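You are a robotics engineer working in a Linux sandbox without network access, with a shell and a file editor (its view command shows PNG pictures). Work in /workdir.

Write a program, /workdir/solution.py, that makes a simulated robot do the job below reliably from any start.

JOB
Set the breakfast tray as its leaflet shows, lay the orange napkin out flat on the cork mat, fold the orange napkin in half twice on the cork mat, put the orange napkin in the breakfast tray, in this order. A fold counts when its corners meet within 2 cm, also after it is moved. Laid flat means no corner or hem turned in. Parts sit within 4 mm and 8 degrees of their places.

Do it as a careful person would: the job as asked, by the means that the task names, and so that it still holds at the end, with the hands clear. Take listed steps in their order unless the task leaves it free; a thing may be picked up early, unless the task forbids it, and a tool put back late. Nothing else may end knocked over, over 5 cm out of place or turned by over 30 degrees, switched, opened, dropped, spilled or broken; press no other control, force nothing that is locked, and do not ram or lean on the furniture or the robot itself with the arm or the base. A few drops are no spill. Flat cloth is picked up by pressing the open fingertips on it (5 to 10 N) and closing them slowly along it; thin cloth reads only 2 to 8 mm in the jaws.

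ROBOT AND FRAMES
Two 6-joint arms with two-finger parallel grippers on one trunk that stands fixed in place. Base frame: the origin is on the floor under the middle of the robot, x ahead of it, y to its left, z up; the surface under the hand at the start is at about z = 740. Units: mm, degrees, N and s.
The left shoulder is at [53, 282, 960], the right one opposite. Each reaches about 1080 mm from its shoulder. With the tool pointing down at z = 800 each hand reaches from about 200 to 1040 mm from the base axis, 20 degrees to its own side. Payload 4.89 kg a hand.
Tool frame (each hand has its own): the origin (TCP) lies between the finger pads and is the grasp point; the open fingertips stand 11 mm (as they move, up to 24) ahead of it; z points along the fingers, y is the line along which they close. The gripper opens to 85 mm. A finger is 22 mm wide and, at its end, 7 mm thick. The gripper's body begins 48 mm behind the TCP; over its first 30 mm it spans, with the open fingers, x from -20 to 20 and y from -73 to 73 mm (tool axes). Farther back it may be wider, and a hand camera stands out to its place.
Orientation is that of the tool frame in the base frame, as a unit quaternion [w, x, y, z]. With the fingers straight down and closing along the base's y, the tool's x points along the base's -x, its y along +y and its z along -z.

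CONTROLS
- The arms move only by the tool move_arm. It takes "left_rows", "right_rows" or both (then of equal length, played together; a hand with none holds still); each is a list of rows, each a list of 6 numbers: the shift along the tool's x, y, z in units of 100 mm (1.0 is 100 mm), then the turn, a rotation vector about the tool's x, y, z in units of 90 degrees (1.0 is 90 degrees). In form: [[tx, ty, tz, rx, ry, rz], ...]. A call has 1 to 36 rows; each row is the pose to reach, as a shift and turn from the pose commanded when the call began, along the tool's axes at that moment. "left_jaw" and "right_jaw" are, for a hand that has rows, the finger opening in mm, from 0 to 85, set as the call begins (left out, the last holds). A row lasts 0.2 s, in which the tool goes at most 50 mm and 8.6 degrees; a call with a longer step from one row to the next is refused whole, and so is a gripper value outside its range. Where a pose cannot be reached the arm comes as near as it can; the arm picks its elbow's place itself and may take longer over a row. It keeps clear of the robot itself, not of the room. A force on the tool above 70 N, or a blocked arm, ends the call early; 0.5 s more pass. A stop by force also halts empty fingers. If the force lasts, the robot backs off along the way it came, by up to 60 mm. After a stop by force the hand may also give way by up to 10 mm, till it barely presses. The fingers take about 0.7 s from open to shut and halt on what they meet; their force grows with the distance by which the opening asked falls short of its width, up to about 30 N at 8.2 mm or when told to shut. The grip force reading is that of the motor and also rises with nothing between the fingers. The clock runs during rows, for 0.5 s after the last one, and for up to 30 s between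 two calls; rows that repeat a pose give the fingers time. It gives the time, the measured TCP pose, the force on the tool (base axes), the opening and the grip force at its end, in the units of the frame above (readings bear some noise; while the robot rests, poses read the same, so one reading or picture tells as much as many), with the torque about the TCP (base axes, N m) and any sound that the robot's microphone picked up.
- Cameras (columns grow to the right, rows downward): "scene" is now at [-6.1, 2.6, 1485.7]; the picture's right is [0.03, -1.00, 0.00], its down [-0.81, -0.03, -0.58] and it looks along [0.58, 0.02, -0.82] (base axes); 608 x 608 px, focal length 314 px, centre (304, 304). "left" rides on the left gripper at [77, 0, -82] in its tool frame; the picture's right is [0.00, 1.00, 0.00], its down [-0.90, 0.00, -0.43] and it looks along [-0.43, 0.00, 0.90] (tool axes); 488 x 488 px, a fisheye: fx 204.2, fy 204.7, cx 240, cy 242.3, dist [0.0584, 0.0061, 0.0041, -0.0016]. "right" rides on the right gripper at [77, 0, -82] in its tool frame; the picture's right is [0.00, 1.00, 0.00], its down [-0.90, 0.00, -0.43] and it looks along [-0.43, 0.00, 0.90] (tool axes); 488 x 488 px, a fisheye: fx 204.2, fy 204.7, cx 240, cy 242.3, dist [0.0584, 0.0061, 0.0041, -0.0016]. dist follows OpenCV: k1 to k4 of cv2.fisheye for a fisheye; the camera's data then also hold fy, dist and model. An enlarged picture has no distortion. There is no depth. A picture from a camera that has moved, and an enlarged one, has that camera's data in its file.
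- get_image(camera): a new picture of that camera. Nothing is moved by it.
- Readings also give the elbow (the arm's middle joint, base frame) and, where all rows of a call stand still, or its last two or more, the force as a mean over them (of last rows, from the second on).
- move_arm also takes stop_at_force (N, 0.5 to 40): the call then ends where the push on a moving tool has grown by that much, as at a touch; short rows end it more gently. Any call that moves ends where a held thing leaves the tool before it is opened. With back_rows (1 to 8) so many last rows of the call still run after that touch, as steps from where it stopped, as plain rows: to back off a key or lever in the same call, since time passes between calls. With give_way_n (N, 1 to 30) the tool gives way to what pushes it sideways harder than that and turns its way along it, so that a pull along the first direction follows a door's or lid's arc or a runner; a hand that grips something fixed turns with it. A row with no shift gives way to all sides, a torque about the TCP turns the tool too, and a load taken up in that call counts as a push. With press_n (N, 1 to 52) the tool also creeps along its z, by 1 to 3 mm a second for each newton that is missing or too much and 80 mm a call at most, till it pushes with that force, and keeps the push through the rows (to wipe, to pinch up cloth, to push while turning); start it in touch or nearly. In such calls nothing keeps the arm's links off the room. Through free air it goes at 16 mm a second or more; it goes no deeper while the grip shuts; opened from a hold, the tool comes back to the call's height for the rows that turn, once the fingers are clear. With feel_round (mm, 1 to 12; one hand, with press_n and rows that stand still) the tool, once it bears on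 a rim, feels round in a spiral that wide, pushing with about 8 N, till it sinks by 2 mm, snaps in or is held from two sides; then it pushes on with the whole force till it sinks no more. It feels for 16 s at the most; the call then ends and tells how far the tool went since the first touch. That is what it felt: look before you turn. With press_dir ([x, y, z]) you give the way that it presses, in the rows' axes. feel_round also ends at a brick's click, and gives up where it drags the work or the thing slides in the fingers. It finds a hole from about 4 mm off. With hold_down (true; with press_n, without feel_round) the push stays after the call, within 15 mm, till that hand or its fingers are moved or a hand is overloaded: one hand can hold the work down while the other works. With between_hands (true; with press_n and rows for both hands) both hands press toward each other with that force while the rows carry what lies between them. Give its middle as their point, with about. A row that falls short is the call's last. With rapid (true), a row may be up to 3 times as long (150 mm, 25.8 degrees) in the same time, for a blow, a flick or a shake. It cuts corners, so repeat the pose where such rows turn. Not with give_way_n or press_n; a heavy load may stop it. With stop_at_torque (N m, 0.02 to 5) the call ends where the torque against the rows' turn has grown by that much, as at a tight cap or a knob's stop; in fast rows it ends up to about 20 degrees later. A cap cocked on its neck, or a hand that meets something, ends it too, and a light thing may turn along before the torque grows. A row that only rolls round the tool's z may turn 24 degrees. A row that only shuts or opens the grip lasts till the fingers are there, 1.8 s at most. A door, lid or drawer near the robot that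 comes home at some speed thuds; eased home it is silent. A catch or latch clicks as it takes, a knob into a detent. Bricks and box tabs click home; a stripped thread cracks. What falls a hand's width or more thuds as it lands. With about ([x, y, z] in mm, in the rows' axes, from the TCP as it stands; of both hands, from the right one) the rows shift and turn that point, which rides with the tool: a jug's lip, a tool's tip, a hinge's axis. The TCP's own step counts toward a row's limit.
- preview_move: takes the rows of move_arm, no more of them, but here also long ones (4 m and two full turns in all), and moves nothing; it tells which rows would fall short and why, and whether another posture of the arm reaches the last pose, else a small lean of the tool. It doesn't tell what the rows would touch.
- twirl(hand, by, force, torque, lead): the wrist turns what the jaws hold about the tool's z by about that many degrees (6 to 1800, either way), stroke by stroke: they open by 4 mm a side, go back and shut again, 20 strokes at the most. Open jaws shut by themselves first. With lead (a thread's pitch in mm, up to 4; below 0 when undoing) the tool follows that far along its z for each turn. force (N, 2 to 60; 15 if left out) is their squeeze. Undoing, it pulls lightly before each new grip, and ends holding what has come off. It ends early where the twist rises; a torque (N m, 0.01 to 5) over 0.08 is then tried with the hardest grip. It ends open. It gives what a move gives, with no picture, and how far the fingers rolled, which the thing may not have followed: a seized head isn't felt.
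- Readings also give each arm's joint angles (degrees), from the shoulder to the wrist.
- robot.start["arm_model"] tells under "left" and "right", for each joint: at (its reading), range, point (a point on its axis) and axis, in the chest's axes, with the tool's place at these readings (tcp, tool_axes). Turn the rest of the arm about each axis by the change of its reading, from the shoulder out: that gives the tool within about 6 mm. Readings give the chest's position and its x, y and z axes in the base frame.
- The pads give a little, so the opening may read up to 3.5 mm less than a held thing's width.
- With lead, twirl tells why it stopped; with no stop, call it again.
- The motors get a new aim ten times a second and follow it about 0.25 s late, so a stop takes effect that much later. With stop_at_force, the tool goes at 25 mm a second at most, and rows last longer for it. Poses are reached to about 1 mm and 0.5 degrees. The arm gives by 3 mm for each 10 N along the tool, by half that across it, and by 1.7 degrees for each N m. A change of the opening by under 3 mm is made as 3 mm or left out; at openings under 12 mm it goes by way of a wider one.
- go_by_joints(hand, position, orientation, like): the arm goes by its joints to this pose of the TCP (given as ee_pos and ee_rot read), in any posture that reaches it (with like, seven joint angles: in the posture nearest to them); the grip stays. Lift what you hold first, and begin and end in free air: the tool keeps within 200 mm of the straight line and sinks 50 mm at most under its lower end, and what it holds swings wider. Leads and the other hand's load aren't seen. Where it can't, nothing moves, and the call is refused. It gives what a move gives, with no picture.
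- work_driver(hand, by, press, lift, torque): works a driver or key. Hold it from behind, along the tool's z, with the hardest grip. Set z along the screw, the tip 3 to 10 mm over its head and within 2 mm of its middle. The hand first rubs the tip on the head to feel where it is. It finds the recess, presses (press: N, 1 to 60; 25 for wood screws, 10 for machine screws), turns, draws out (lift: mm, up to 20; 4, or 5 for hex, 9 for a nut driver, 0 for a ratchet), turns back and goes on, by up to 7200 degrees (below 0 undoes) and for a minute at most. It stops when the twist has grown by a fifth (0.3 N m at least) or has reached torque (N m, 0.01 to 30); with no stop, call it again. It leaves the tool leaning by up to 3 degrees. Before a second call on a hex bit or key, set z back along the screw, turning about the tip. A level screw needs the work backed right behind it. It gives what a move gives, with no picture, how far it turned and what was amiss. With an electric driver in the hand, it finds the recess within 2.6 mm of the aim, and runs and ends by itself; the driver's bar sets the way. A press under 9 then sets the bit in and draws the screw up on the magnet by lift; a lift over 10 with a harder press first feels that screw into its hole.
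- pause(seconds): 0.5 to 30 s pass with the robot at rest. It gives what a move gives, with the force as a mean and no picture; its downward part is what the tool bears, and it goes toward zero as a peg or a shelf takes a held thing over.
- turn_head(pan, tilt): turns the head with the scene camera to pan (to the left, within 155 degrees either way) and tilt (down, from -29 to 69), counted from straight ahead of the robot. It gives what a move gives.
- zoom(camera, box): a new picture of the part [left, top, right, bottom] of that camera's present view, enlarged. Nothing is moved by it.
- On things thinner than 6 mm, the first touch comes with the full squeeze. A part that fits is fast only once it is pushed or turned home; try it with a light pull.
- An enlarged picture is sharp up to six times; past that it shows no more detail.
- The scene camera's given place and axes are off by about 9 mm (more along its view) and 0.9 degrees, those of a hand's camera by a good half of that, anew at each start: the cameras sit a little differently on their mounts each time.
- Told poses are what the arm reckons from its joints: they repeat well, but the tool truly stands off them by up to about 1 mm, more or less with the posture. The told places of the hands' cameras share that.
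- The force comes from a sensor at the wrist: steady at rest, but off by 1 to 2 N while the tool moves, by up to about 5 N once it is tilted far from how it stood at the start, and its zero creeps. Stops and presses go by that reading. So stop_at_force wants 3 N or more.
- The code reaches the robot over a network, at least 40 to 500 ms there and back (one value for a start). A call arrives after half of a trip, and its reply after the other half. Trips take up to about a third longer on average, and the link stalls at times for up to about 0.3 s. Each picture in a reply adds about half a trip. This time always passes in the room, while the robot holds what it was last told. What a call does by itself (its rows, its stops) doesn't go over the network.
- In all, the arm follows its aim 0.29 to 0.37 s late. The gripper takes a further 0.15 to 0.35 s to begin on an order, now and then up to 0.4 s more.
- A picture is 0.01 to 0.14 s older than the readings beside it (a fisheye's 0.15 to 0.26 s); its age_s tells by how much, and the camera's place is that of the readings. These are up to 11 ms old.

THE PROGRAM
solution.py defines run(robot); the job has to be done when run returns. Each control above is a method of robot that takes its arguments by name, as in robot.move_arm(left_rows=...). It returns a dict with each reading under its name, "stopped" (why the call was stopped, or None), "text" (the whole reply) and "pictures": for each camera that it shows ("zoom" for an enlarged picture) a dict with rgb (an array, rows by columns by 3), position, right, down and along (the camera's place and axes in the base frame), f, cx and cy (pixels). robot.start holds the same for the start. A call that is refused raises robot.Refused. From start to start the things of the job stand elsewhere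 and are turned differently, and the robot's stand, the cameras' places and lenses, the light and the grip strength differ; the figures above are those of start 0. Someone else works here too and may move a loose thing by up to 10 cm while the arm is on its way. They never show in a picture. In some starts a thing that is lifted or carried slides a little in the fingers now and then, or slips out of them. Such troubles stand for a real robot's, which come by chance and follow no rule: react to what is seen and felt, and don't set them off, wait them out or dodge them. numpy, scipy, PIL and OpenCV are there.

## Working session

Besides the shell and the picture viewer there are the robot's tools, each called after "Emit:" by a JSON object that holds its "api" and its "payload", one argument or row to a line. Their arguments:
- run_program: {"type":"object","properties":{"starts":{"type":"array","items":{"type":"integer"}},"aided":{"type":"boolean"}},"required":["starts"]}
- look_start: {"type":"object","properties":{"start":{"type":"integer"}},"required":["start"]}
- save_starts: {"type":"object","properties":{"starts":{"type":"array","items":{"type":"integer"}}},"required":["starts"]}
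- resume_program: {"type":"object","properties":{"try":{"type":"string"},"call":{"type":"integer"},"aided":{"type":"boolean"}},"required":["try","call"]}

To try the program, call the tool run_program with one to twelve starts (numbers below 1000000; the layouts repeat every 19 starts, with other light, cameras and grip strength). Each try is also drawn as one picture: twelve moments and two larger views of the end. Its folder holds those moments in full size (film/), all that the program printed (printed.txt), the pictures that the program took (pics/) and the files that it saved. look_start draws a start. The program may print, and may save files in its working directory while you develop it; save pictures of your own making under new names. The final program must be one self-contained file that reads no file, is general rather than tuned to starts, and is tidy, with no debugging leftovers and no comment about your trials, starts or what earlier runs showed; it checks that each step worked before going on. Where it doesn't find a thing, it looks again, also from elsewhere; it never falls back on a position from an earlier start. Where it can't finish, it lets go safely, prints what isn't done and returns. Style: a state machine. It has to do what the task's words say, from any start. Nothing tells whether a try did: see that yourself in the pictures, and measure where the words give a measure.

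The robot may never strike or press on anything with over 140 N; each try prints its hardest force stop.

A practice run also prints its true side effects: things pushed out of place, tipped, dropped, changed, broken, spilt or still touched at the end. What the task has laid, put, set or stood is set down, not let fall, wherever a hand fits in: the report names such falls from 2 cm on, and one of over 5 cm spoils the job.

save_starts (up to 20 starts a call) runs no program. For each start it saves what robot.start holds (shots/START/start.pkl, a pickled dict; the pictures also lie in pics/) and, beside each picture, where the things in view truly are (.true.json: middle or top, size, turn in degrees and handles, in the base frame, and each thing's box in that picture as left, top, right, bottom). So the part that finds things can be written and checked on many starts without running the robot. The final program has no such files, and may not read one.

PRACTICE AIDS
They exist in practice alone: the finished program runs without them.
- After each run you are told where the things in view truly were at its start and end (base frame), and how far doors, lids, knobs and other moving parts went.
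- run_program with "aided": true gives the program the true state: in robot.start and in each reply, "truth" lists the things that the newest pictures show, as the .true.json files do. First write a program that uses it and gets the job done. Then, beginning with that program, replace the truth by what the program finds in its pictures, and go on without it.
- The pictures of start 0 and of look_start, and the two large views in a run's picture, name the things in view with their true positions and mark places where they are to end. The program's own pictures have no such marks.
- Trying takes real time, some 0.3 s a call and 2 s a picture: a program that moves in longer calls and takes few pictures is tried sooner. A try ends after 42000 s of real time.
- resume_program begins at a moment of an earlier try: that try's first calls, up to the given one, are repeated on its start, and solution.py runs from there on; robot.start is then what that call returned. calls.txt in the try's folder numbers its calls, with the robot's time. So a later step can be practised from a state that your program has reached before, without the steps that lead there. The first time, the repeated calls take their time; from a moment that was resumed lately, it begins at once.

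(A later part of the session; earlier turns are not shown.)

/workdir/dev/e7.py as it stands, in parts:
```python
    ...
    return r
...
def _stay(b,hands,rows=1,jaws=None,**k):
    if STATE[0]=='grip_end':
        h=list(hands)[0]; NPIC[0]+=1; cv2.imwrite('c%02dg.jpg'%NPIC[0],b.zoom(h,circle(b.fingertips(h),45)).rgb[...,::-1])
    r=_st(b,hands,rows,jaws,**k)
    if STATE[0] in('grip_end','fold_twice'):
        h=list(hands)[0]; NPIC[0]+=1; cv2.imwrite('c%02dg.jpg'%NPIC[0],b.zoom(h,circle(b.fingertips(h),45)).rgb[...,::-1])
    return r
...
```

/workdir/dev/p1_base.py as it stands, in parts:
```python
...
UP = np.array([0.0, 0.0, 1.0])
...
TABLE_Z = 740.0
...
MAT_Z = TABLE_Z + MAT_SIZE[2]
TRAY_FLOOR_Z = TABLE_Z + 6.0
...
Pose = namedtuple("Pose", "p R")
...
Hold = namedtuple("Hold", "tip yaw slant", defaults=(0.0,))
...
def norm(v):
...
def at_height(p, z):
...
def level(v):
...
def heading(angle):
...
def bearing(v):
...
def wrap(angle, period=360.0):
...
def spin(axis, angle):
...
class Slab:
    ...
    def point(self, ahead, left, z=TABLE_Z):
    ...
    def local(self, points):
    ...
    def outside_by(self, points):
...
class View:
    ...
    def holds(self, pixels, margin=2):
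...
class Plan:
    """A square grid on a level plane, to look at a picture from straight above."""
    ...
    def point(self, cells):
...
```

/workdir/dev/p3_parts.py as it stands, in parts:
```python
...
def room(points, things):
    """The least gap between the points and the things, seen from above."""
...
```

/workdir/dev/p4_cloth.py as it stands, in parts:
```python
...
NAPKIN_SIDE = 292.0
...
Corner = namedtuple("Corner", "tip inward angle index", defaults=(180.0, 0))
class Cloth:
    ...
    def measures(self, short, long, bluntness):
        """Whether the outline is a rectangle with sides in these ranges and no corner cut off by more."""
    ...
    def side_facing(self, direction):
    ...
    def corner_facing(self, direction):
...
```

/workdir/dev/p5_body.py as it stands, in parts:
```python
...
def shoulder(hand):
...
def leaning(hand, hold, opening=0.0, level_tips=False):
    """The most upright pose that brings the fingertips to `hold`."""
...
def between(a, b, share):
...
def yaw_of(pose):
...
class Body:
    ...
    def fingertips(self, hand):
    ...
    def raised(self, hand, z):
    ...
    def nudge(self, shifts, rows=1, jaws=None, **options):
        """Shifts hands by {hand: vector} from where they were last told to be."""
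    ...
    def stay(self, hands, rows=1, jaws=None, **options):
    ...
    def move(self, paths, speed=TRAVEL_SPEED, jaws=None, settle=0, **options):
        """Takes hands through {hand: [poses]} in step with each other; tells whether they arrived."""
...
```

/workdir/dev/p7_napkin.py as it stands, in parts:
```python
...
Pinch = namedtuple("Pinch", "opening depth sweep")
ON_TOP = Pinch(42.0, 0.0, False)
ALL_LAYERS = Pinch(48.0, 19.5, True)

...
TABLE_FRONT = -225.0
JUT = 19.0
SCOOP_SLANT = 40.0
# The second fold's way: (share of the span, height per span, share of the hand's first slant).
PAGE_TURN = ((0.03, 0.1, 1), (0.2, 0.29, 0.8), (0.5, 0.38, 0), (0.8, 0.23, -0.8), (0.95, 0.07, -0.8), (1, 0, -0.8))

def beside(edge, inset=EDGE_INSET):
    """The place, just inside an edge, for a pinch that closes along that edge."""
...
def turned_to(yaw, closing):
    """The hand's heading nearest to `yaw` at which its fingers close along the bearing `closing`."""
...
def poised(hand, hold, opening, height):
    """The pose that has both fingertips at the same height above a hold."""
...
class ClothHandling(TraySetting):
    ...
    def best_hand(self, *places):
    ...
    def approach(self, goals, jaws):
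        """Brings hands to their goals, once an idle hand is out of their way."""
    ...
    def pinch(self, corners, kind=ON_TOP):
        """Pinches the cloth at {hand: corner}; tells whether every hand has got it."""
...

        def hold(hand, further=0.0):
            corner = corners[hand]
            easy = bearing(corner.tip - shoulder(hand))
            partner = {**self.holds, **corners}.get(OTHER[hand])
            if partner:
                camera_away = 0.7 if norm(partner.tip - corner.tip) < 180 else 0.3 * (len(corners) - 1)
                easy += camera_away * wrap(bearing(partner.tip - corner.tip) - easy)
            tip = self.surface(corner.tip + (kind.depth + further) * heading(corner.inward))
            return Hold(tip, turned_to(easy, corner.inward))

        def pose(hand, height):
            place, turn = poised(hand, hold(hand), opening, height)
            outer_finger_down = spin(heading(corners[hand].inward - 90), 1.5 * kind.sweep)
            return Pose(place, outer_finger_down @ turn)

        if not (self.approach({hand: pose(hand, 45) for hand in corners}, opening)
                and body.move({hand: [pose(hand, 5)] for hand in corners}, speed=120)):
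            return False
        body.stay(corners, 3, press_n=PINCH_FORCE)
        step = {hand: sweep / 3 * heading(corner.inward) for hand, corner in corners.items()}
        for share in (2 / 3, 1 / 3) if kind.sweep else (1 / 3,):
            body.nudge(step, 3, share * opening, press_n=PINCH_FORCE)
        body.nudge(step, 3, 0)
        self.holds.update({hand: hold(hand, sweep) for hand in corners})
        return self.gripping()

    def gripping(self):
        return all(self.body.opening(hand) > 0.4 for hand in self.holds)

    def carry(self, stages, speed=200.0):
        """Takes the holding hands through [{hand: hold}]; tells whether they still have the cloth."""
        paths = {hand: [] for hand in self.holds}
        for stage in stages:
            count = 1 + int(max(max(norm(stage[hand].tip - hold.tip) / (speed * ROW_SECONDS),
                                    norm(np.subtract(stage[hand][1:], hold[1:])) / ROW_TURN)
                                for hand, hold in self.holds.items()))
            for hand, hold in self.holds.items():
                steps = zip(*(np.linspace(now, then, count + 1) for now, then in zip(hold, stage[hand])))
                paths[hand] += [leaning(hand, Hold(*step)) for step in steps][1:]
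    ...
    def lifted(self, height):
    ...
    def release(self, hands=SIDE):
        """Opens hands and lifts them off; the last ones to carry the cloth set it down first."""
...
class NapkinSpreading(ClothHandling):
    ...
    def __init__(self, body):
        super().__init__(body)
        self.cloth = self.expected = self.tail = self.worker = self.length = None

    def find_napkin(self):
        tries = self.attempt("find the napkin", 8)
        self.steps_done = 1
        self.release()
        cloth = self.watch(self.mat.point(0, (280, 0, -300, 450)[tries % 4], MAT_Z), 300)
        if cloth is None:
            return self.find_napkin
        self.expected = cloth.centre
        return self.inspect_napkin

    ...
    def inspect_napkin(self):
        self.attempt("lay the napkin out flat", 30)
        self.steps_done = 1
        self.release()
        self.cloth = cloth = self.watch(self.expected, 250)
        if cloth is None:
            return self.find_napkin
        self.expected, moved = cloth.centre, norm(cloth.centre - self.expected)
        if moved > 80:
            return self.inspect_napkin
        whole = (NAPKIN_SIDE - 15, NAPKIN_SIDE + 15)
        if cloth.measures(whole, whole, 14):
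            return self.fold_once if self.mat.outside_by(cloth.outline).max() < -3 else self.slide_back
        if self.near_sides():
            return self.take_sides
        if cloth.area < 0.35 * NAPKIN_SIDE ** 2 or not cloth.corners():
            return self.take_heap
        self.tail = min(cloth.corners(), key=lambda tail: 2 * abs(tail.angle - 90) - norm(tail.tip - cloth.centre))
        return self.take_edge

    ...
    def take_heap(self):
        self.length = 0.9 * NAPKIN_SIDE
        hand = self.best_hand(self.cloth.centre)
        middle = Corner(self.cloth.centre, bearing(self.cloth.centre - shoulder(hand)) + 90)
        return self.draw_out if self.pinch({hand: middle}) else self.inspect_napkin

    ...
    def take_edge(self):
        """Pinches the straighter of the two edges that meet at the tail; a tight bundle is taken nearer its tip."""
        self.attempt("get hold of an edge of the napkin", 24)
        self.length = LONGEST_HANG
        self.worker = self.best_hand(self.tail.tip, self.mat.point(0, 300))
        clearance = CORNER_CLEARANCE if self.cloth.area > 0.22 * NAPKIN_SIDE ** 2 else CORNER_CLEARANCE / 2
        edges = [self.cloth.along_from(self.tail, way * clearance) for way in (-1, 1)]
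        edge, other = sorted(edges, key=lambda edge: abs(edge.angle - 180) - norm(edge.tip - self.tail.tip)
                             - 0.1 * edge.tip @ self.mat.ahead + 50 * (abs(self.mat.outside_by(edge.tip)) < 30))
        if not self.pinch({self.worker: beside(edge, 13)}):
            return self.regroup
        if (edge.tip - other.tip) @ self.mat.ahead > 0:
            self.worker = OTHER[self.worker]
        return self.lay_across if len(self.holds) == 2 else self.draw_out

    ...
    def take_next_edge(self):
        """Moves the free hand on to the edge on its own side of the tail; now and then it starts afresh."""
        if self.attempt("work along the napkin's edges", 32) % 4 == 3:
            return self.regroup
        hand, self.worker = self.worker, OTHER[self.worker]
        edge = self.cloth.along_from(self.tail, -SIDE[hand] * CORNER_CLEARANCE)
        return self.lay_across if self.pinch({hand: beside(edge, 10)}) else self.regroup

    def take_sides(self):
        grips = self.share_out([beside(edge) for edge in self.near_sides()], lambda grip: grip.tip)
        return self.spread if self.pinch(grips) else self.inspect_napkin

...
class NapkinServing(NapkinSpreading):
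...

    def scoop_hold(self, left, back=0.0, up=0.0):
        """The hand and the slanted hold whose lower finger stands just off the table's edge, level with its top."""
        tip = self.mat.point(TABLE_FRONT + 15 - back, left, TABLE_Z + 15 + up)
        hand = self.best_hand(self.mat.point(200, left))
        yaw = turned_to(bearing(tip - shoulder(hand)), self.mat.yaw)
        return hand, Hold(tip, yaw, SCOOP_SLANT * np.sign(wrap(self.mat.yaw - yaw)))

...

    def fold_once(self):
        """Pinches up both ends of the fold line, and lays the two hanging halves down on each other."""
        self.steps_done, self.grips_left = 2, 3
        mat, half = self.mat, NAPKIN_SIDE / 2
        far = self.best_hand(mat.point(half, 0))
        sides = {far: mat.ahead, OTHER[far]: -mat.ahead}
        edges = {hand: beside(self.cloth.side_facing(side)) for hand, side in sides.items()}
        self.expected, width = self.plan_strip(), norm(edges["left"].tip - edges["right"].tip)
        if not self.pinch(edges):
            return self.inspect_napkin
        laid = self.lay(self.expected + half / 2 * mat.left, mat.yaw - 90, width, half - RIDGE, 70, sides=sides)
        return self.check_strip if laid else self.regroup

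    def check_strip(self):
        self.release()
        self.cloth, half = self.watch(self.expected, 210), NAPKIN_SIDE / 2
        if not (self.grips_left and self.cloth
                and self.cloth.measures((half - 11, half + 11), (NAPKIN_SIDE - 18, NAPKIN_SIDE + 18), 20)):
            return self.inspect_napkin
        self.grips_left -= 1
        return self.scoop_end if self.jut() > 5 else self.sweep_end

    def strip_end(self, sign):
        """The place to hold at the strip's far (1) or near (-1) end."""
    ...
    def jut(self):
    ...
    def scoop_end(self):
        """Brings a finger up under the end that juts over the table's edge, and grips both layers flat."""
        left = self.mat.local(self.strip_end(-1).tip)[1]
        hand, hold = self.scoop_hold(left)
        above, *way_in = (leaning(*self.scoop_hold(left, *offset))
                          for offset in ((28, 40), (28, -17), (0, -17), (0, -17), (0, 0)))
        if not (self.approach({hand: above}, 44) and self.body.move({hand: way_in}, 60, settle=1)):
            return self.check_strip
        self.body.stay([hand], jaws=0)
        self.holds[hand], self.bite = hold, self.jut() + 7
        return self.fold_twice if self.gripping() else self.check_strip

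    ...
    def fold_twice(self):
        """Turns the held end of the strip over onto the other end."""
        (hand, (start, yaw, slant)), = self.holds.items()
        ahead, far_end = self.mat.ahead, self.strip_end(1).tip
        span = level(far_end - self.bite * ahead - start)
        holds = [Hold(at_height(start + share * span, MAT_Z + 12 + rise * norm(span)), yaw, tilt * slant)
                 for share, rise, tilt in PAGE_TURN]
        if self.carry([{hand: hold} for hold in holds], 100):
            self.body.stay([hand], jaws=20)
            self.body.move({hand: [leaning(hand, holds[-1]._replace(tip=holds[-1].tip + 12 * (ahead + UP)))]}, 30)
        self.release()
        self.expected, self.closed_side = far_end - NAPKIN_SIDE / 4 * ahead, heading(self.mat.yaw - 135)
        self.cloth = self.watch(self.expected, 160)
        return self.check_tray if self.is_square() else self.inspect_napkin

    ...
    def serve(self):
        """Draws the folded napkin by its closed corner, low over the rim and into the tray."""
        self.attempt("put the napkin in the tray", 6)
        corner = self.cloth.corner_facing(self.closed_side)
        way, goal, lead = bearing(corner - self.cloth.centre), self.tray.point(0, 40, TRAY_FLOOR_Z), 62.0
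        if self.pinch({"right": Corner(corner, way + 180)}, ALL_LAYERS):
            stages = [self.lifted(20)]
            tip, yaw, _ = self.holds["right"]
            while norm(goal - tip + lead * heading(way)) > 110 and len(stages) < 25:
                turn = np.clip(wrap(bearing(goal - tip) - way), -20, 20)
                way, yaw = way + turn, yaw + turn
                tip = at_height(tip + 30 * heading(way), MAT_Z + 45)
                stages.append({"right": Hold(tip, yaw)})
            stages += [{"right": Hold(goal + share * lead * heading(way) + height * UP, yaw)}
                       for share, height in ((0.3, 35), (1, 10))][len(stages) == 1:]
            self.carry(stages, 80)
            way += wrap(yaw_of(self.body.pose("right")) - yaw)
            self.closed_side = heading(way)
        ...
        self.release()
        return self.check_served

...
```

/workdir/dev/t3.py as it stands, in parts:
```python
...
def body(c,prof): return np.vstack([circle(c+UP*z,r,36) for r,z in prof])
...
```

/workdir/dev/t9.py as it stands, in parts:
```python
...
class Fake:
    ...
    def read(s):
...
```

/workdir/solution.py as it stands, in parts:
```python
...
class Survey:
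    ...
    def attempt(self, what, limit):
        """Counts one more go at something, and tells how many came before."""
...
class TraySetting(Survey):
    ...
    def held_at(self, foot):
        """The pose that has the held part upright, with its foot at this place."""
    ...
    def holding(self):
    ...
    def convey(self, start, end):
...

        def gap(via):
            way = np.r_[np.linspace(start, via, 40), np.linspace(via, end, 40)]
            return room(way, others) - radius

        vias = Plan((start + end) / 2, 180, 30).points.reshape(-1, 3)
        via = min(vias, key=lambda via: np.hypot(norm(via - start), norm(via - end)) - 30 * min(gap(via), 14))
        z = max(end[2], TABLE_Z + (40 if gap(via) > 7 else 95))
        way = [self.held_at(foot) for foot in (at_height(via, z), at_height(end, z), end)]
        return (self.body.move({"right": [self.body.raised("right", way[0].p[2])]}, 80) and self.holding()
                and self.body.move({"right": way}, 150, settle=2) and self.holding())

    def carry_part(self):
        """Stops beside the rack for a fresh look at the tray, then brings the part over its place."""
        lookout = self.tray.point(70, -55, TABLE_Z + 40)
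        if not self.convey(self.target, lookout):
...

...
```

View /workdir/pics/m.png

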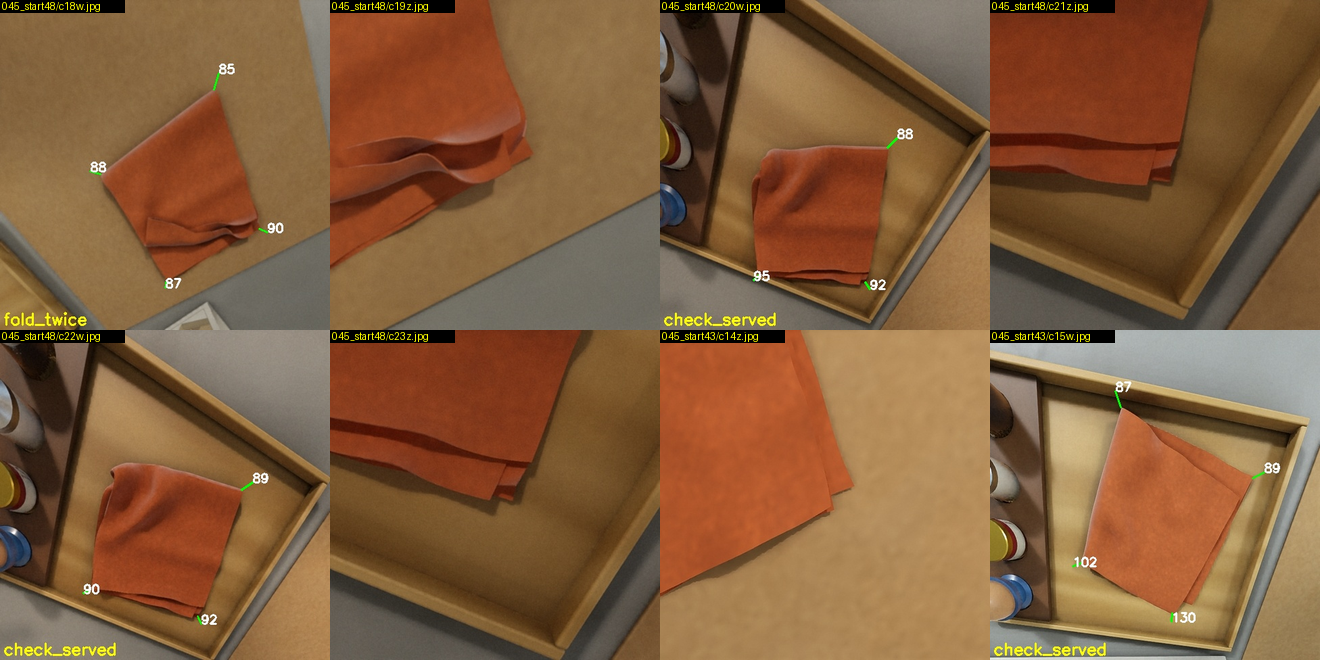

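```bash
cd /workdir; cp dev/p7_napkin.py dev/old_p7h.txt; python3 - <<'E'
def sub(s,a,b):
    assert s.count(a)==1,(s.count(a),a); return s.replace(a,b)
s=open('dev/p6_tray.py').read()
s=sub(s,'''        def gap(via):
            way = np.r_[np.linspace(start, via, 40), np.linspace(via, end, 40)]
            return room(way, others) - radius

        vias = Plan((start + end) / 2, 180, 30).points.reshape(-1, 3)
        via = min(vias, key=lambda via: np.hypot(norm(via - start), norm(via - end)) - 30 * min(gap(via), 14))
        z = max(end[2], TABLE_Z + (40 if gap(via) > 7 else 95))
        way = [self.held_at(foot) for foot in (at_height(via, z), at_height(end, z), end)]
        return (self.body.move({"right": [self.body.raised("right", way[0].p[2])]}, 80) and self.holding()
                and self.body.move({"right": way}, 150, settle=2) and self.holding())
''','''        def through(via):
            return np.vstack([np.linspace(a, b, int(norm(b - a) / 20) + 2) for a, b in ((start, via), (via, end))])

        def gap(via):
            return room(through(via), others) - radius

        vias = Plan((start + end) / 2, 180, 30).points.reshape(-1, 3)
        via = min(vias, key=lambda via: np.hypot(norm(via - start), norm(via - end)) - 30 * min(gap(via), 15))
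        feet = through(via)
        from_rim = np.abs(self.tray.outside_by(feet) + 3) - radius
        feet[:, 2] = np.maximum(end[2], TABLE_Z + (np.interp(from_rim, (20, 45), (38, 18)) if gap(via) > 8 else 95))
        now = self.body.pose("right")
        way = [Pose(pose.p, between(now, pose, min(k / 12, 1)).R) for k, pose in enumerate(map(self.held_at, feet))]
        return (self.body.move({"right": [self.body.raised("right", way[0].p[2])]}, 50) and self.holding()
                and self.body.move({"right": [*way[1:], self.held_at(end)]}, 150, settle=2) and self.holding())
''')
s=sub(s,'lookout = self.tray.point(70, -55, TABLE_Z + 40)','lookout = self.tray.point(70, -55, TABLE_Z + 21)')
open('dev/p6_tray.py','w').write(s)

s=open('dev/p7_napkin.py').read()
s=sub(s,'''ALL_LAYERS = Pinch(48.0, 19.5, True)''','''WIDER = Pinch(54.0, 0.0, False)
ALL_LAYERS = Pinch(42.0, 16.5, True)''')
s=sub(s,'''SCOOP_SLANT = 40.0
''','''# The lower fingertip's way under the jutting end: (ahead of the table's edge, above the table's top).
SCOOP = ((-30, 30), (-30, -30), (-3, -30), (-3, -30), (-3, -14), (-6, 0), (-6, 7))
SCOOP_GAPE = 42.0
''')
s=sub(s,"PAGE_TURN = ((0.03, 0.1, 1), (0.2, 0.29, 0.8), (0.5, 0.38, 0), (0.8, 0.23, -0.8), (0.95, 0.07, -0.8), (1, 0, -0.8))",
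"PAGE_TURN = ((0.03, 0.1, 1), (0.2, 0.29, 0.8), (0.5, 0.38, 0), (0.8, 0.23, -0.7), (0.95, 0.07, -0.7), (1, 0, -0.7))")
s=sub(s,'''        body.nudge(step, 3, 0)
        self.holds.update({hand: hold(hand, sweep) for hand in corners})
        return self.gripping()
''','''        body.nudge(step, 3, 0)
        body.nudge(dict.fromkeys(corners, 14 * UP), 4)
        self.holds.update({hand: hold(hand, sweep) for hand in corners})
        return self.gripping()

    def seize(self, corners):
        """Pinches, and pinches more widely with a hand that has come up empty."""
        for kind in (ON_TOP, WIDER):
            if self.pinch(corners, kind):
                return True
            self.release([hand for hand in corners if self.body.opening(hand) <= 0.4])
            corners = {hand: corner for hand, corner in corners.items() if hand not in self.holds}
            if not corners:
                break
        return False
''')
s=sub(s,'self.draw_out if self.pinch({hand: middle})','self.draw_out if self.seize({hand: middle})')
s=sub(s,'if not self.pinch({self.worker: beside(edge, 13)})','if not self.seize({self.worker: beside(edge, 13 + 6 * (tries % 3 == 2))})')
s=sub(s,'        self.attempt("get hold of an edge of the napkin", 24)','        tries = self.attempt("get hold of an edge of the napkin", 24)')
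s=sub(s,'if self.pinch({hand: beside(edge, 10)})','if self.seize({hand: beside(edge, 10)})')
s=sub(s,'self.spread if self.pinch(grips)','self.spread if self.seize(grips)')
s=sub(s,'if cloth.measures(whole, whole, 14):','if cloth.measures(whole, whole, np.interp(self.spreadings, (1, 4), (15, 27))):')
s=sub(s,'''self.worker = self.length = None
''','''self.worker = self.length = None
        self.spreadings = 0
''')
s=sub(s,'''        self.release()
        return self.slide_back
''','''        self.release()
        self.spreadings += 1
        return self.slide_back
''')
a=s.index('    def scoop_hold'); b=s.index('    def fold_once')
s=s[:a]+'''    def scoop_hold(self, left, slant, ahead, up, opening):
        """The hand, and the slanted hold that has its lower fingertip this far from the table's edge."""
        tip = self.mat.point(TABLE_FRONT + ahead, left, TABLE_Z + up)
        hand = self.best_hand(self.mat.point(200, left))
        yaw = turned_to(bearing(tip - shoulder(hand)), self.mat.yaw)
        across = spin(self.mat.left, -slant) @ self.mat.ahead
        return hand, Hold(tip + opening / 2 * across, yaw, slant * np.sign(wrap(self.mat.yaw - yaw)))

    def scoop_way(self, left, slant):
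        opening = SCOOP_GAPE / np.sin(np.radians(slant))
        return opening, [leaning(*self.scoop_hold(left, slant, *place, opening), opening) for place in SCOOP]

    def scoop_slant(self, left):
        """The greatest slant for which the trunk leaves room; 0 if there is none."""
        return next((slant for slant in range(55, 33, -3) if all(map(clear_of_trunk, self.scoop_way(left, slant)[1]))), 0)

    def plan_strip(self):
        """Where to lay the napkin once folded: if the trunk leaves room, with one end over the table's edge."""
        left = max(range(20, -41, -20), key=lambda left: self.scoop_slant(left + 15))
        return self.mat.point(TABLE_FRONT - JUT + NAPKIN_SIDE / 2 if self.scoop_slant(left + 15) else 0, left, MAT_Z)

'''+s[b:]
a=s.index('        left = self.mat.local(self.strip_end(-1).tip)[1]'); b=s.index('        return self.fold_twice if self.gripping()')
s=s[:a]+'''        body, left = self.body, self.mat.local(self.strip_end(-1).tip)[1]
        slant = self.scoop_slant(left) or 31
        opening, (above, *way_in) = self.scoop_way(left, slant)
        hand, hold = self.scoop_hold(left, slant, *SCOOP[-1], opening)
        if not (self.approach({hand: above}, opening) and body.move({hand: way_in}, 60, settle=1)):
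            return self.check_strip
        for narrower in np.linspace(opening, 20, 4)[1:]:
            _, hold = self.scoop_hold(left, slant, *SCOOP[-1], narrower)
            body.move({hand: [body.pose(hand), leaning(hand, hold, narrower)]}, 15, narrower)
        body.stay([hand], jaws=0)
        self.holds[hand], self.bite = hold, self.jut() + 5
'''+s[b:]
s=sub(s,'''        span = level(far_end - self.bite * ahead - start)
''','''        span = ((far_end - start) @ ahead - self.bite) * ahead + 4 * self.mat.left
''')
s=sub(s,'far_end - NAPKIN_SIDE / 4 * ahead, heading(self.mat.yaw - 135)','far_end - NAPKIN_SIDE / 4 * ahead, -ahead')
s=sub(s,'by its closed corner, low','by its closed side, low')
s=sub(s,'''        corner = self.cloth.corner_facing(self.closed_side)
        way, goal, lead = bearing(corner - self.cloth.centre), self.tray.point(0, 40, TRAY_FLOOR_Z), 62.0
        if self.pinch({"right": Corner(corner, way + 180)}, ALL_LAYERS):''','''        crease = self.cloth.side_facing(self.closed_side)
        way, goal, lead = crease.inward + 180, self.tray.point(0, 40, TRAY_FLOOR_Z), 38.0
        if self.pinch({"right": crease}, ALL_LAYERS):''')
open('dev/p7_napkin.py','w').write(s)
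s=open('dev/e7.py').read().replace('grip_end','scoop_end'); open('dev/e7.py','w').write(s)
E
cat dev/t9.py
```

```text
exec(open('/workdir/dev/tl.py').read())
class Fake:
    def __init__(s):
        s.P={h:Pose(vec(600,300*SIDE[h],1050),tool_down(0)) for h in SIDE}; s.o=dict.fromkeys(SIDE,85.); s.start=s.read(); s.bad=0; s.lean=0
    def read(s):
        r={'head pan, tilt':[0,0],'stopped':None}
        for h,p in s.P.items():
            r[h+'_ee_pos']=p.p; r[h+'_ee_rot']=np.roll(Rotation.from_matrix(p.R).as_quat(),1); r[h+'_opening']=s.o[h]; r[h+'_gripper_force']=20
        return r
    def move_arm(s,**k):
        for h in SIDE:
            if h+'_rows' in k:
                p=last=s.P[h]
                for r in np.array(k[h+'_rows']):
                    q=Pose(p.p+p.R@r[:3]*100,p.R@Rotation.from_rotvec(r[3:]*np.pi/2).as_matrix())
                    assert norm(q.p-last.p)<50.01 and turn_between(q,last)<8.6
                    s.bad+=not reaches(h,q); (reaches(h,q) or print('\n   ',joint_angles(h,q),end='')); last=q; s.lean=max(s.lean,np.degrees(np.arccos(min(1,-q.R[2,2]))))
                s.P[h]=q
                if h+'_jaw' in k: s.o[h]=max(2,k[h+'_jaw'])
        return s.read()
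MATS=set()
for s in range(19):
    tr=json.load(open(glob.glob(f'/workdir/shots/{s}/pics/*scene.true.json')[0])); tr=tr if isinstance(tr,list) else tr.get('things',tr)
    m=next(t for t in tr if t['name']=='cork mat'); c=m.get('centre') or m.get('top'); MATS.add((int(c[0]),int(c[1]),-45*(s==14))); print(s,c[:2],end=';')
MATS=sorted(MATS)
def rect(c,a,b,yaw): return Cloth(np.array([Slab((1,1,1),c[0],c[1],yaw).point(i*a/2,j*b/2,MAT_Z) for i,j in ((1,1),(-1,1),(-1,-1),(1,-1))]))
for m in MATS:
    f=Fake(); j=NapkinServing(Body(f)); j.mat=Slab(MAT_SIZE,*m); j.tray=Slab(TRAY_SIZE,*j.mat.point(25,-385)[:2],m[2]); j.facing=.7*m[2]; print(m)
    _lay=j.lay
    def lay(*a,**k): print(' [',j.mat.local(a[0]).round(),a[1]-m[2],end=']'); return _lay(*a,**k)
    j.lay=lay; _w=j.watch
    class V: pass
    j.body.zoom=lambda *a:None
    shape=[None]
    def find_cloth(v,c,h): return shape[0](c)
    j.cloth=rect(j.mat.point(0,300),150,150,0); last=[0]
    def way(): return wayv[0]
    wayv=[0]
    def lay2(*a,**k): wayv[0]=a[1]; return lay(*a,**k)
    j.lay=lay2
    sq=lambda c:rect(c,292,292,m[2])
    for st,w in (('take_heap',0),('draw_out',lambda c:rect(c,130,130,way()+45)),('take_edge',0),('draw_out',lambda c:rect(c,150,150,way()+45)),('take_edge',0),
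        ('lay_across',lambda c:rect(c,170,170,way()+45)),('take_next_edge',0),('lay_across',lambda c:rect(c,220,292,way())),('inspect_napkin',lambda c:rect(c,220,292,way())),('take_sides',0),
        ('spread',lambda c:rect(j.mat.point(-140,0),180,292,m[2])),('slide_back',0),('inspect_napkin',sq),('fold_once',0),('check_strip',lambda c:rect(c,150,292,way())),('NEXT',0),('fold_twice',lambda c:rect(c,146,146,way())),('serve',0),('check_served',lambda c:rect(c,146,146,m[2]))):
        shape[0]=w; f.bad=f.lean=0; t0=time.time(); print(' ',st[-6:],end=''); n=(n if st=='NEXT' else getattr(j,st))(); print('>'+n.__name__[:5] if st=='check_strip' else '',end=''); print('','BAD%d'%f.bad if f.bad else '','lean%d'%f.lean if f.lean>1 else '','%.0fs'%(time.time()-t0) if time.time()-t0>1 else '',end=';')
    print()
```

```bash
cd /workdir; python3 dev/t9.py | sed 's/.*d_once/ d_once/' | cut -c1-250 | tail -n +2 | paste -s | sed 's/\t(/\n(/g' | cut -c1-330; ./rs 010_start0 e7.py
```

```text
 d_once [ [ 0. 93.] -90]   ;  _strip>sweep   ;  NEXT  lean1 ;  _twice   ;  serve  lean1 ;  served   ;
(613, -25, 0)	 d_once [ [-98.  93.] -90]   ;  _strip>scoop   ;  NEXT  lean43 ;  _twice  lean43 ;  serve  lean1 ;  served   ;
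(663, -486, -45)	 d_once [ [-98.  93.] -90]  lean10 ;  _strip>scoop   ;  NEXT  lean55 ;  _twice  lean55 ;  serve  lean1 ;  served   ;
(663, -25, 0)	 d_once [ [-98.  93.] -90]   ;  _strip>scoop   ;  NEXT  lean55 ;  _twice  lean55 ;  serve  lean1 ;  served   ;
(663, 125, 0)	 d_once [ [-98.  33.] -90]   ;  _strip>scoop   ;  NEXT  lean55 ;  _twice  lean55 ;  serve  lean1 ;  served   ;
(663, 175, 0)	 d_once [ [-98.  33.] -90]   ;  _strip>scoop   ;  NEXT  lean46 ;  _twice  lean46 ;  serve  lean1 ;  served   ;
(713, 25, 0)	 d_once [ [-98.  93.] -90]   ;  _strip>scoop   ;  NEXT  lean55 ;  _twice  lean55 ;  serve  lean1 ;  served   ;
(713, 75, 0)	 d_once [ [-98.  93.] -90]   ;  _strip>scoop   ;  NEXT  lean55 ;  _twice  lean55 ;  serve  lean1 ;  served   ;
(713, 125, 0)	 d_once [ [-98.  93.] -90]   ;  _strip>scoop   ;  NEXT  lean55 ;  _twice  lean54 ;  serve  lean1 ;  served   ;
(763, 125, 0)	 d_once [ [-98.  93.] -90]   ;  _strip>scoop   ;  NEXT  lean55 ;  _twice  lean55 ;  serve  lean1 ;  served   ;
(813, 75, 0)	  e_heap   ;  aw_out [ [-60.  -0.] 75]   ;  e_edge   ;  aw_out [ [-90.  30.] 75]   ;  e_edge   ;  across [ [-120.   30.] -15]  lean3 ;  t_edge   ;  across [ [-120.   -0.] 0]  lean3 ;  napkin   ;  _sides   ;  spread [ [-44.  -0.] 180]  lean1 ;  e_back	    [13.7 78.8 15.8 96.6 89.5 13.7]	 d_once [ [-98.  93.] -90]  le
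(813, 125, 0)	  e_heap   ;  aw_out [ [-60. -30.] 75]   ;  e_edge   ;  aw_out [ [-90.  -0.] 75]   ;  e_edge	    [ 29.8  78.   15.7  93.7  86.  -90.2]	 d_once [ [-98.  93.] -90]  lean7 ;  _strip>scoop   ;  NEXT  lean55 ;  _twice  lean55 ;  serve  lean1 ;  served   ;
(813, 175, 0)	 d_once [ [-98.  93.] -90]  lean6 ;  _strip>scoop   ;  NEXT  lean55 ;  _twice  lean55 ;  serve	    [ 34.3  78.9  15.8  95.9  90.8 -55.7]	    [ 34.2  79.8  13.9  95.   90.8 -55.8]	    [ 34.1  80.8  11.8  93.8  90.8 -55.9]	    [ 34.   82.1   9.1  92.4  90.8 -56. ]	    [ 34.   84.    5.1  90.4  90.8 -56.1]	    None	  
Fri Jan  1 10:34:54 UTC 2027
```

```bash
cd /workdir; cat > ed.py <<'E'
class F:
    def __init__(s,n): s.n='/workdir/dev/'+n; s.t=open(s.n).read()
    def sub(s,a,b):
        assert s.t.count(a)==1,(s.t.count(a),a); s.t=s.t.replace(a,b); return s.save()
    def cut(s,a,b,new):
        i=s.t.index(a); j=s.t.index(b,i); s.t=s.t[:i]+new+s.t[j:]; return s.save()
    def save(s): open(s.n,'w').write(s.t); return s
E
python3 - <<'E'
from ed import F
f=F('p7_napkin.py')
f.sub('''            place, turn = poised(hand, hold(hand), opening, height)
            outer_finger_down = spin(heading(corners[hand].inward - 90), 1.5 * kind.sweep)
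            return Pose(place, outer_finger_down @ turn)
''','''            (place, turn), inward = poised(hand, hold(hand), opening, height), corners[hand].inward
            outer_finger_down = spin(heading(inward - 90), 1.5 * kind.sweep)
            return Pose(place - sweep * heading(inward), outer_finger_down @ turn)
''').sub('def hold(hand, further=0.0):','def hold(hand):').sub('(kind.depth + further)','(kind.depth + sweep)').sub('hold(hand, sweep)','hold(hand)')
f.sub('range(20, -41, -20)','(0, -20, -40)')
E
python3 dev/t9.py | grep -c BAD;  python3 dev/t9.py | grep -o -E ".{20}BAD[0-9]*"; ./rs 010_start0 e7.py
```

```text
2
4.7 94.9 89.5 13.7] BAD2
  93.3  86.  -90.2] BAD2
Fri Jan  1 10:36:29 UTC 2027
```

Emit:
{"api": "resume_program", "payload": {
  "try": "010_start0",
  "call": 61,
  "aided": true
}}

```text
start 0: the program ran to its end; ended at 266 s after 61 calls; force stops 0; side effects: none; picture: runs/046_start0/film.png
truly, at the start (base frame, mm): egg cup middle [620.0, -327.0, 763.0], turned -99.0 degrees; boiled egg middle [646.0, -480.0, 767.0], turned 27.0 degrees; salt pot middle [620.0, -168.0, 768.0], turned 9.0 degrees; pepper pot middle [616.0, -104.0, 768.0], turned 99.0 degrees; little jam jar middle [578.0, -243.0, 762.0], turned 9.0 degrees; orange napkin middle [728.0, 420.0, 760.0], its own corners [[690.0, 433.0, 743.0], [741.0, 335.0, 743.0], [768.0, 535.0, 752.0], [696.0, 510.0, 740.0]], 22% lying open; cork mat top [763.0, 125.0, 743.0], turned -90.0 degrees; breakfast tray top [788.0, -220.0, 746.0], turned -90.0 degrees; egg ring middle [606.0, -402.0, 746.0], turned -90.0 degrees; breakfast tray middle [788.0, -260.0, 752.0], turned -90.0 degrees
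truly, at the end (base frame, mm): egg cup middle [620.0, -327.0, 763.0], turned -99.0 degrees; boiled egg middle [646.0, -480.0, 767.0], turned 27.0 degrees; salt pot middle [620.0, -168.0, 768.0], turned 9.0 degrees; pepper pot middle [616.0, -104.0, 768.0], turned 99.0 degrees; little jam jar middle [578.0, -243.0, 762.0], turned 9.0 degrees; orange napkin middle [808.0, -218.0, 749.0], its own corners [[749.0, -139.0, 747.0], [751.0, -137.0, 751.0], [744.0, -148.0, 750.0], [750.0, -147.0, 750.0]], 25% lying open; cork mat top [763.0, 125.0, 743.0], turned -90.0 degrees; breakfast tray top [788.0, -220.0, 746.0], turned -90.0 degrees; breakfast tray leaflet middle [1066.0, -170.0, 873.0], turned -90.0 degrees; breakfast tray middle [788.0, -260.0, 752.0], turned -90.0 degrees; egg ring middle [606.0, -402.0, 746.0], turned -90.0 degrees; rack post middle [643.0, 870.0, 872.0], turned -90.0 degrees
```

```bash
cd /workdir; ./lg 046_start0 | cut -c1-170 | awk '/STATE check_strip/{c++} c>=1'; python3 mont.py pics/m.png 4 330 $(ls runs/046_start0/c*.jpg | tail -n +2)
```

```text
STATE check_strip
 [14 178.6s] l=2 l_jaw=52.0 r=2 r_jaw=52.0 | l [804,67,772] o52.5 g0.1 | r [524,66,772] o52.5 g0.0 
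 nap [[808,197,744],[812,197,750],[518,200,731],[518,195,730]] 0.52 753.0
 [15 180.0s] l=3 r=3 | l [804,67,830] o52.5 g0.1 | r [525,66,830] o52.5 g0.1 
 [16 185.1s] r=21 r_jaw=85.0 l=21 l_jaw=85.0 | l [734,89,992] o85.3 g0.1 | r [458,-583,1119] o85.3 g0.0 
 -> cloth 2 area 0.508 [([813,53],86),([811,200],96),([527,198],95),([517,53],89)]
RESULT check_strip sides [295.8 148.4 288.8 147] gaps [1.9 5.7 3.5 0] | open 0.52 top 753.0 z [744. 750. 731. 730.] d01,12,23,30,02,13 [ 7.2 294.6 5.1 290.3 290.3 294]
STATE scoop_end
 [19 191.1s] r=17 r_jaw=51.3 l=17 l_jaw=51.3 | l [505,137,803] o51.2 g0.0 | r [458,-583,1119] o51.2 g0.0 
 [20 195.1s] l=16 | l [530,136,779] o51.2 g0.1 
 nap [[808,197,744],[812,197,750],[516,199,747],[515,193,747]] 0.52 757.0
 [21 197.0s] l=3 l_jaw=40.8 | l [525,136,776] o41.2 g0.0 
 nap [[808,197,744],[812,197,750],[516,199,746],[515,193,746]] 0.52 757.0
 [22 198.6s] l=3 l_jaw=30.4 | l [522,137,773] o30.4 g0.1 
 nap [[808,197,744],[812,197,750],[516,199,746],[516,193,746]] 0.52 757.0
 [23 200.5s] l=3 l_jaw=20.0 | l [518,136,768] o20.4 g0.1 
 nap [[808,197,744],[812,197,750],[516,198,746],[515,193,746]] 0.52 757.0
 [25 202.3s] l=1 l_jaw=0.0 | l [518,136,768] o2.1 g30.2 
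 nap [[808,197,744],[812,197,750],[518,198,753],[517,191,752]] 0.51 765.0
STATE fold_twice
 [29 205.6s] l=6 | l [571,137,846] o2.1 g29.9 
 nap [[808,197,744],[812,197,750],[554,186,819],[551,167,812]] 0.44 840.0
 nap [[808,197,744],[812,197,750],[555,186,821],[551,166,812]] 0.44 840.0
 [31 209.2s] l=11 | l [756,138,833] o2.1 g29.9 
 nap [[808,197,744],[812,197,750],[773,187,802],[754,194,823]] 0.28 827.0
 nap [[808,197,744],[812,197,750],[773,187,801],[754,194,823]] 0.28 827.0
 [33 211.5s] l=5 | l [803,141,775] o2.1 g29.6 
 nap [[808,197,744],[812,197,749],[806,201,753],[804,196,755]] 0.27 768.0
 [35 213.4s] l=1 l_jaw=20.0 | l [803,141,775] o19.9 g0.2 
 nap [[808,197,744],[812,198,747],[807,201,747],[805,196,748]] 0.27 760.0
 [37 215.3s] l=3 | l [815,141,788] o19.9 g0.1 
 nap [[808,197,744],[812,198,748],[806,201,747],[805,197,748]] 0.27 756.0
 [38 217.2s] l=2 l_jaw=52.0 | l [815,141,788] o52.1 g0.1 
 [40 219.1s] l=3 | l [814,141,830] o52.1 g0.0 
 [41 222.9s] r=15 r_jaw=85.0 l=15 l_jaw=85.0 | l [811,107,931] o85.3 g0.1 | r [457,-582,1120] o85.3 g0.0 
 -> cloth 12 area 0.263 [([810,54],88),([812,200],95),([664,202],85),([666,54],87)]
RESULT fold_twice sides [147.6 148. 151.7 151] gaps [0.1 4.9 2.2 2] | open 0.27 top 756.0 z [744. 748. 747. 748.] d01,12,23,30,02,13 [5.7 6.8 4.2 5. 5.4 7]
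STATE check_tray
 [44 228.4s] l=18 l_jaw=85.0 r=18 r_jaw=85.0 | l [457,577,1121] o85.3 g0.0 | r [832,-230,1050] o85.3 g0.1 
 -> refine_slab ([787.45,-261.85,-0.28],np.float64(1.0))
 -> refine_slab ([787.45,-261.89,-0.29],np.float64(1.0))
STATE serve
 [47 234.4s] l=17 l_jaw=42.0 r=17 r_jaw=42.0 | l [460,579,1120] o41.6 g0.0 | r [679,129,810] o42.0 g0.1 
 [48 235.7s] r=2 | r [680,128,770] o42.0 g0.0 
 [49 237.1s] press_n=7.0 r=3 | r [681,129,766] o42.4 g1.1 
 [50 238.6s] press_n=7.0 r=3 r_jaw=28.0 | r [687,128,768] o26.9 g0.7 
 nap [[808,197,744],[812,198,748],[805,202,747],[803,197,748]] 0.26 758.0
 [51 240.7s] press_n=7.0 r=3 r_jaw=14.0 | r [694,128,769] o13.7 g1.3 
 nap [[808,197,744],[812,198,748],[805,202,748],[803,197,748]] 0.24 766.0
 [52 242.7s] r=3 r_jaw=0.0 | r [700,128,769] o10.7 g30.3 
 nap [[808,197,744],[813,198,748],[806,203,748],[805,198,748]] 0.23 767.0
 [53 244.4s] r=4 | r [701,127,778] o10.7 g29.8 
 nap [[808,197,744],[813,198,748],[806,203,748],[804,198,748]] 0.22 774.0
 [54 252.6s] r=36 | r [777,-209,810] o6.3 g18.1 
 nap [[718,-112,747],[718,-111,751],[712,-122,750],[717,-123,750]] 0.19 815.0
 [55 254.6s] r=6 | r [808,-254,780] o6.3 g17.6 
 nap [[749,-140,747],[751,-139,751],[744,-149,750],[750,-149,750]] 0.21 786.0
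 [57 257.1s] r=2 r_jaw=52.0 | r [808,-254,779] o51.7 g0.1 
 nap [[749,-139,747],[751,-137,751],[744,-147,750],[750,-147,750]] 0.25 770.0
 [58 258.6s] r=3 | r [808,-254,830] o51.7 g0.0 
 nap [[749,-139,747],[751,-137,751],[744,-148,750],[750,-147,750]] 0.25 764.0
STATE check_served
 [59 264.6s] l=25 l_jaw=85.0 r=25 r_jaw=85.0 | l [459,579,1120] o84.8 g0.1 | r [896,-198,932] o85.3 g0.1 
 -> cloth 15 area 0.256 [([875,-300],90),([893,-157],89),([750,-137],96),([732,-284],80)]
RESULT check_served sides [149.6 148. 149.3 143] gaps [3.9 0.6 6.6 0] | open 0.25 top 764.0 z [747. 751. 750. 750.] d01,12,23,30,02,13 [ 4.9 13.1 6.1 8.6 10.7 10]
```

View /workdir/pics/m.png

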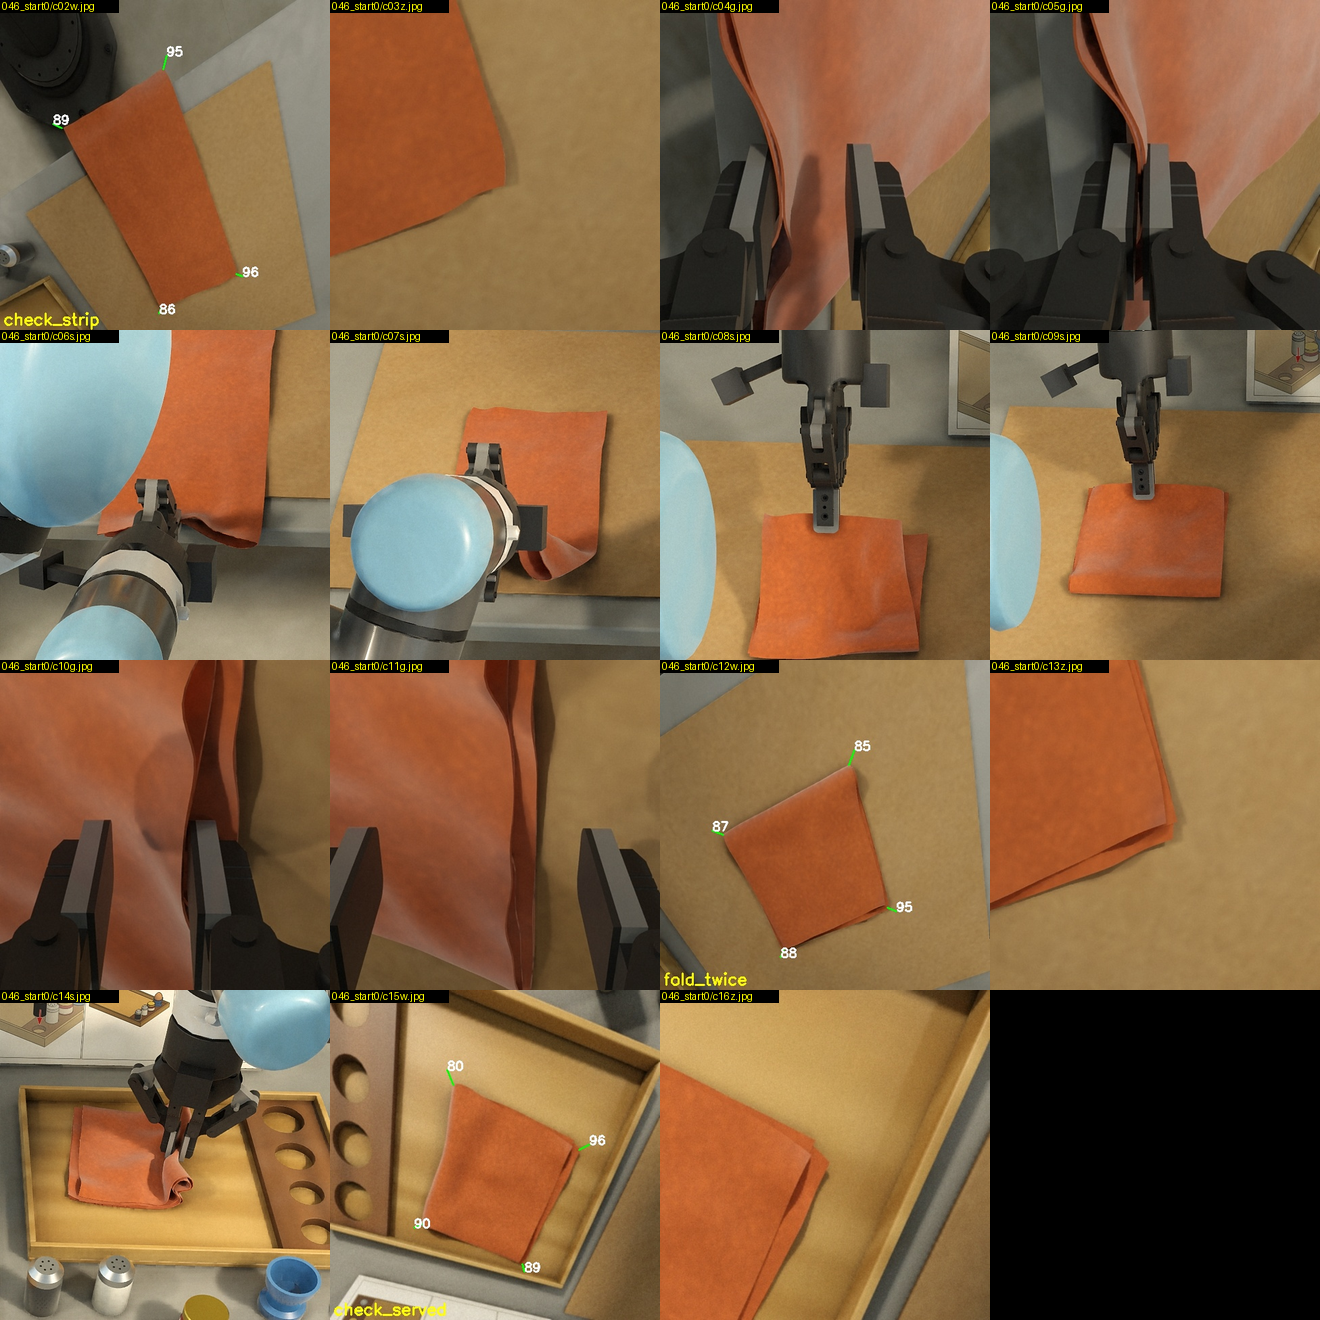

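```bash
cd /workdir; python3 - <<'E'
from ed import F
f=F('p7_napkin.py')
f.sub('self.jut() + 5','self.jut()')
f.cut('        way, goal, lead = crease','        self.release()\n        return self.check_served','''        way, goal = crease.inward + 180, self.tray.point(0, 0, TRAY_FLOOR_Z)
        if self.pinch({"right": crease}, ALL_LAYERS):
            stages = [self.lifted(20)]
            tip, yaw, _ = self.holds["right"]
            while norm(goal - tip) > 110 and len(stages) < 25:
                turn = np.clip(wrap(bearing(goal - tip) - way), -24, 24)
                way, yaw = way + turn, yaw + turn
                tip = at_height(tip + 30 * heading(way), MAT_Z + 45)
                stages.append({"right": Hold(tip, yaw)})
            stages += [{"right": Hold(goal + share * level(tip - goal) + height * UP, yaw)}
                       for share, height in ((0.3, 35), (0, 10))]
            self.carry(stages, 80)
            self.closed_side = heading(way + wrap(yaw_of(self.body.pose("right")) - yaw))
            self.expected = at_height(self.body.fingertips("right") - 40 * self.closed_side, TRAY_FLOOR_Z)
''')
F('e9.py').sub('80*60','55*60').sub('100*60','70*60')
E
python3 dev/t9.py | grep -o -E ".{20}BAD[0-9]*"; ./mf
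```

```text
4.7 94.9 89.5 13.7] BAD2
  93.3  86.  -90.2] BAD2
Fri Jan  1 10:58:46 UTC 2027
```

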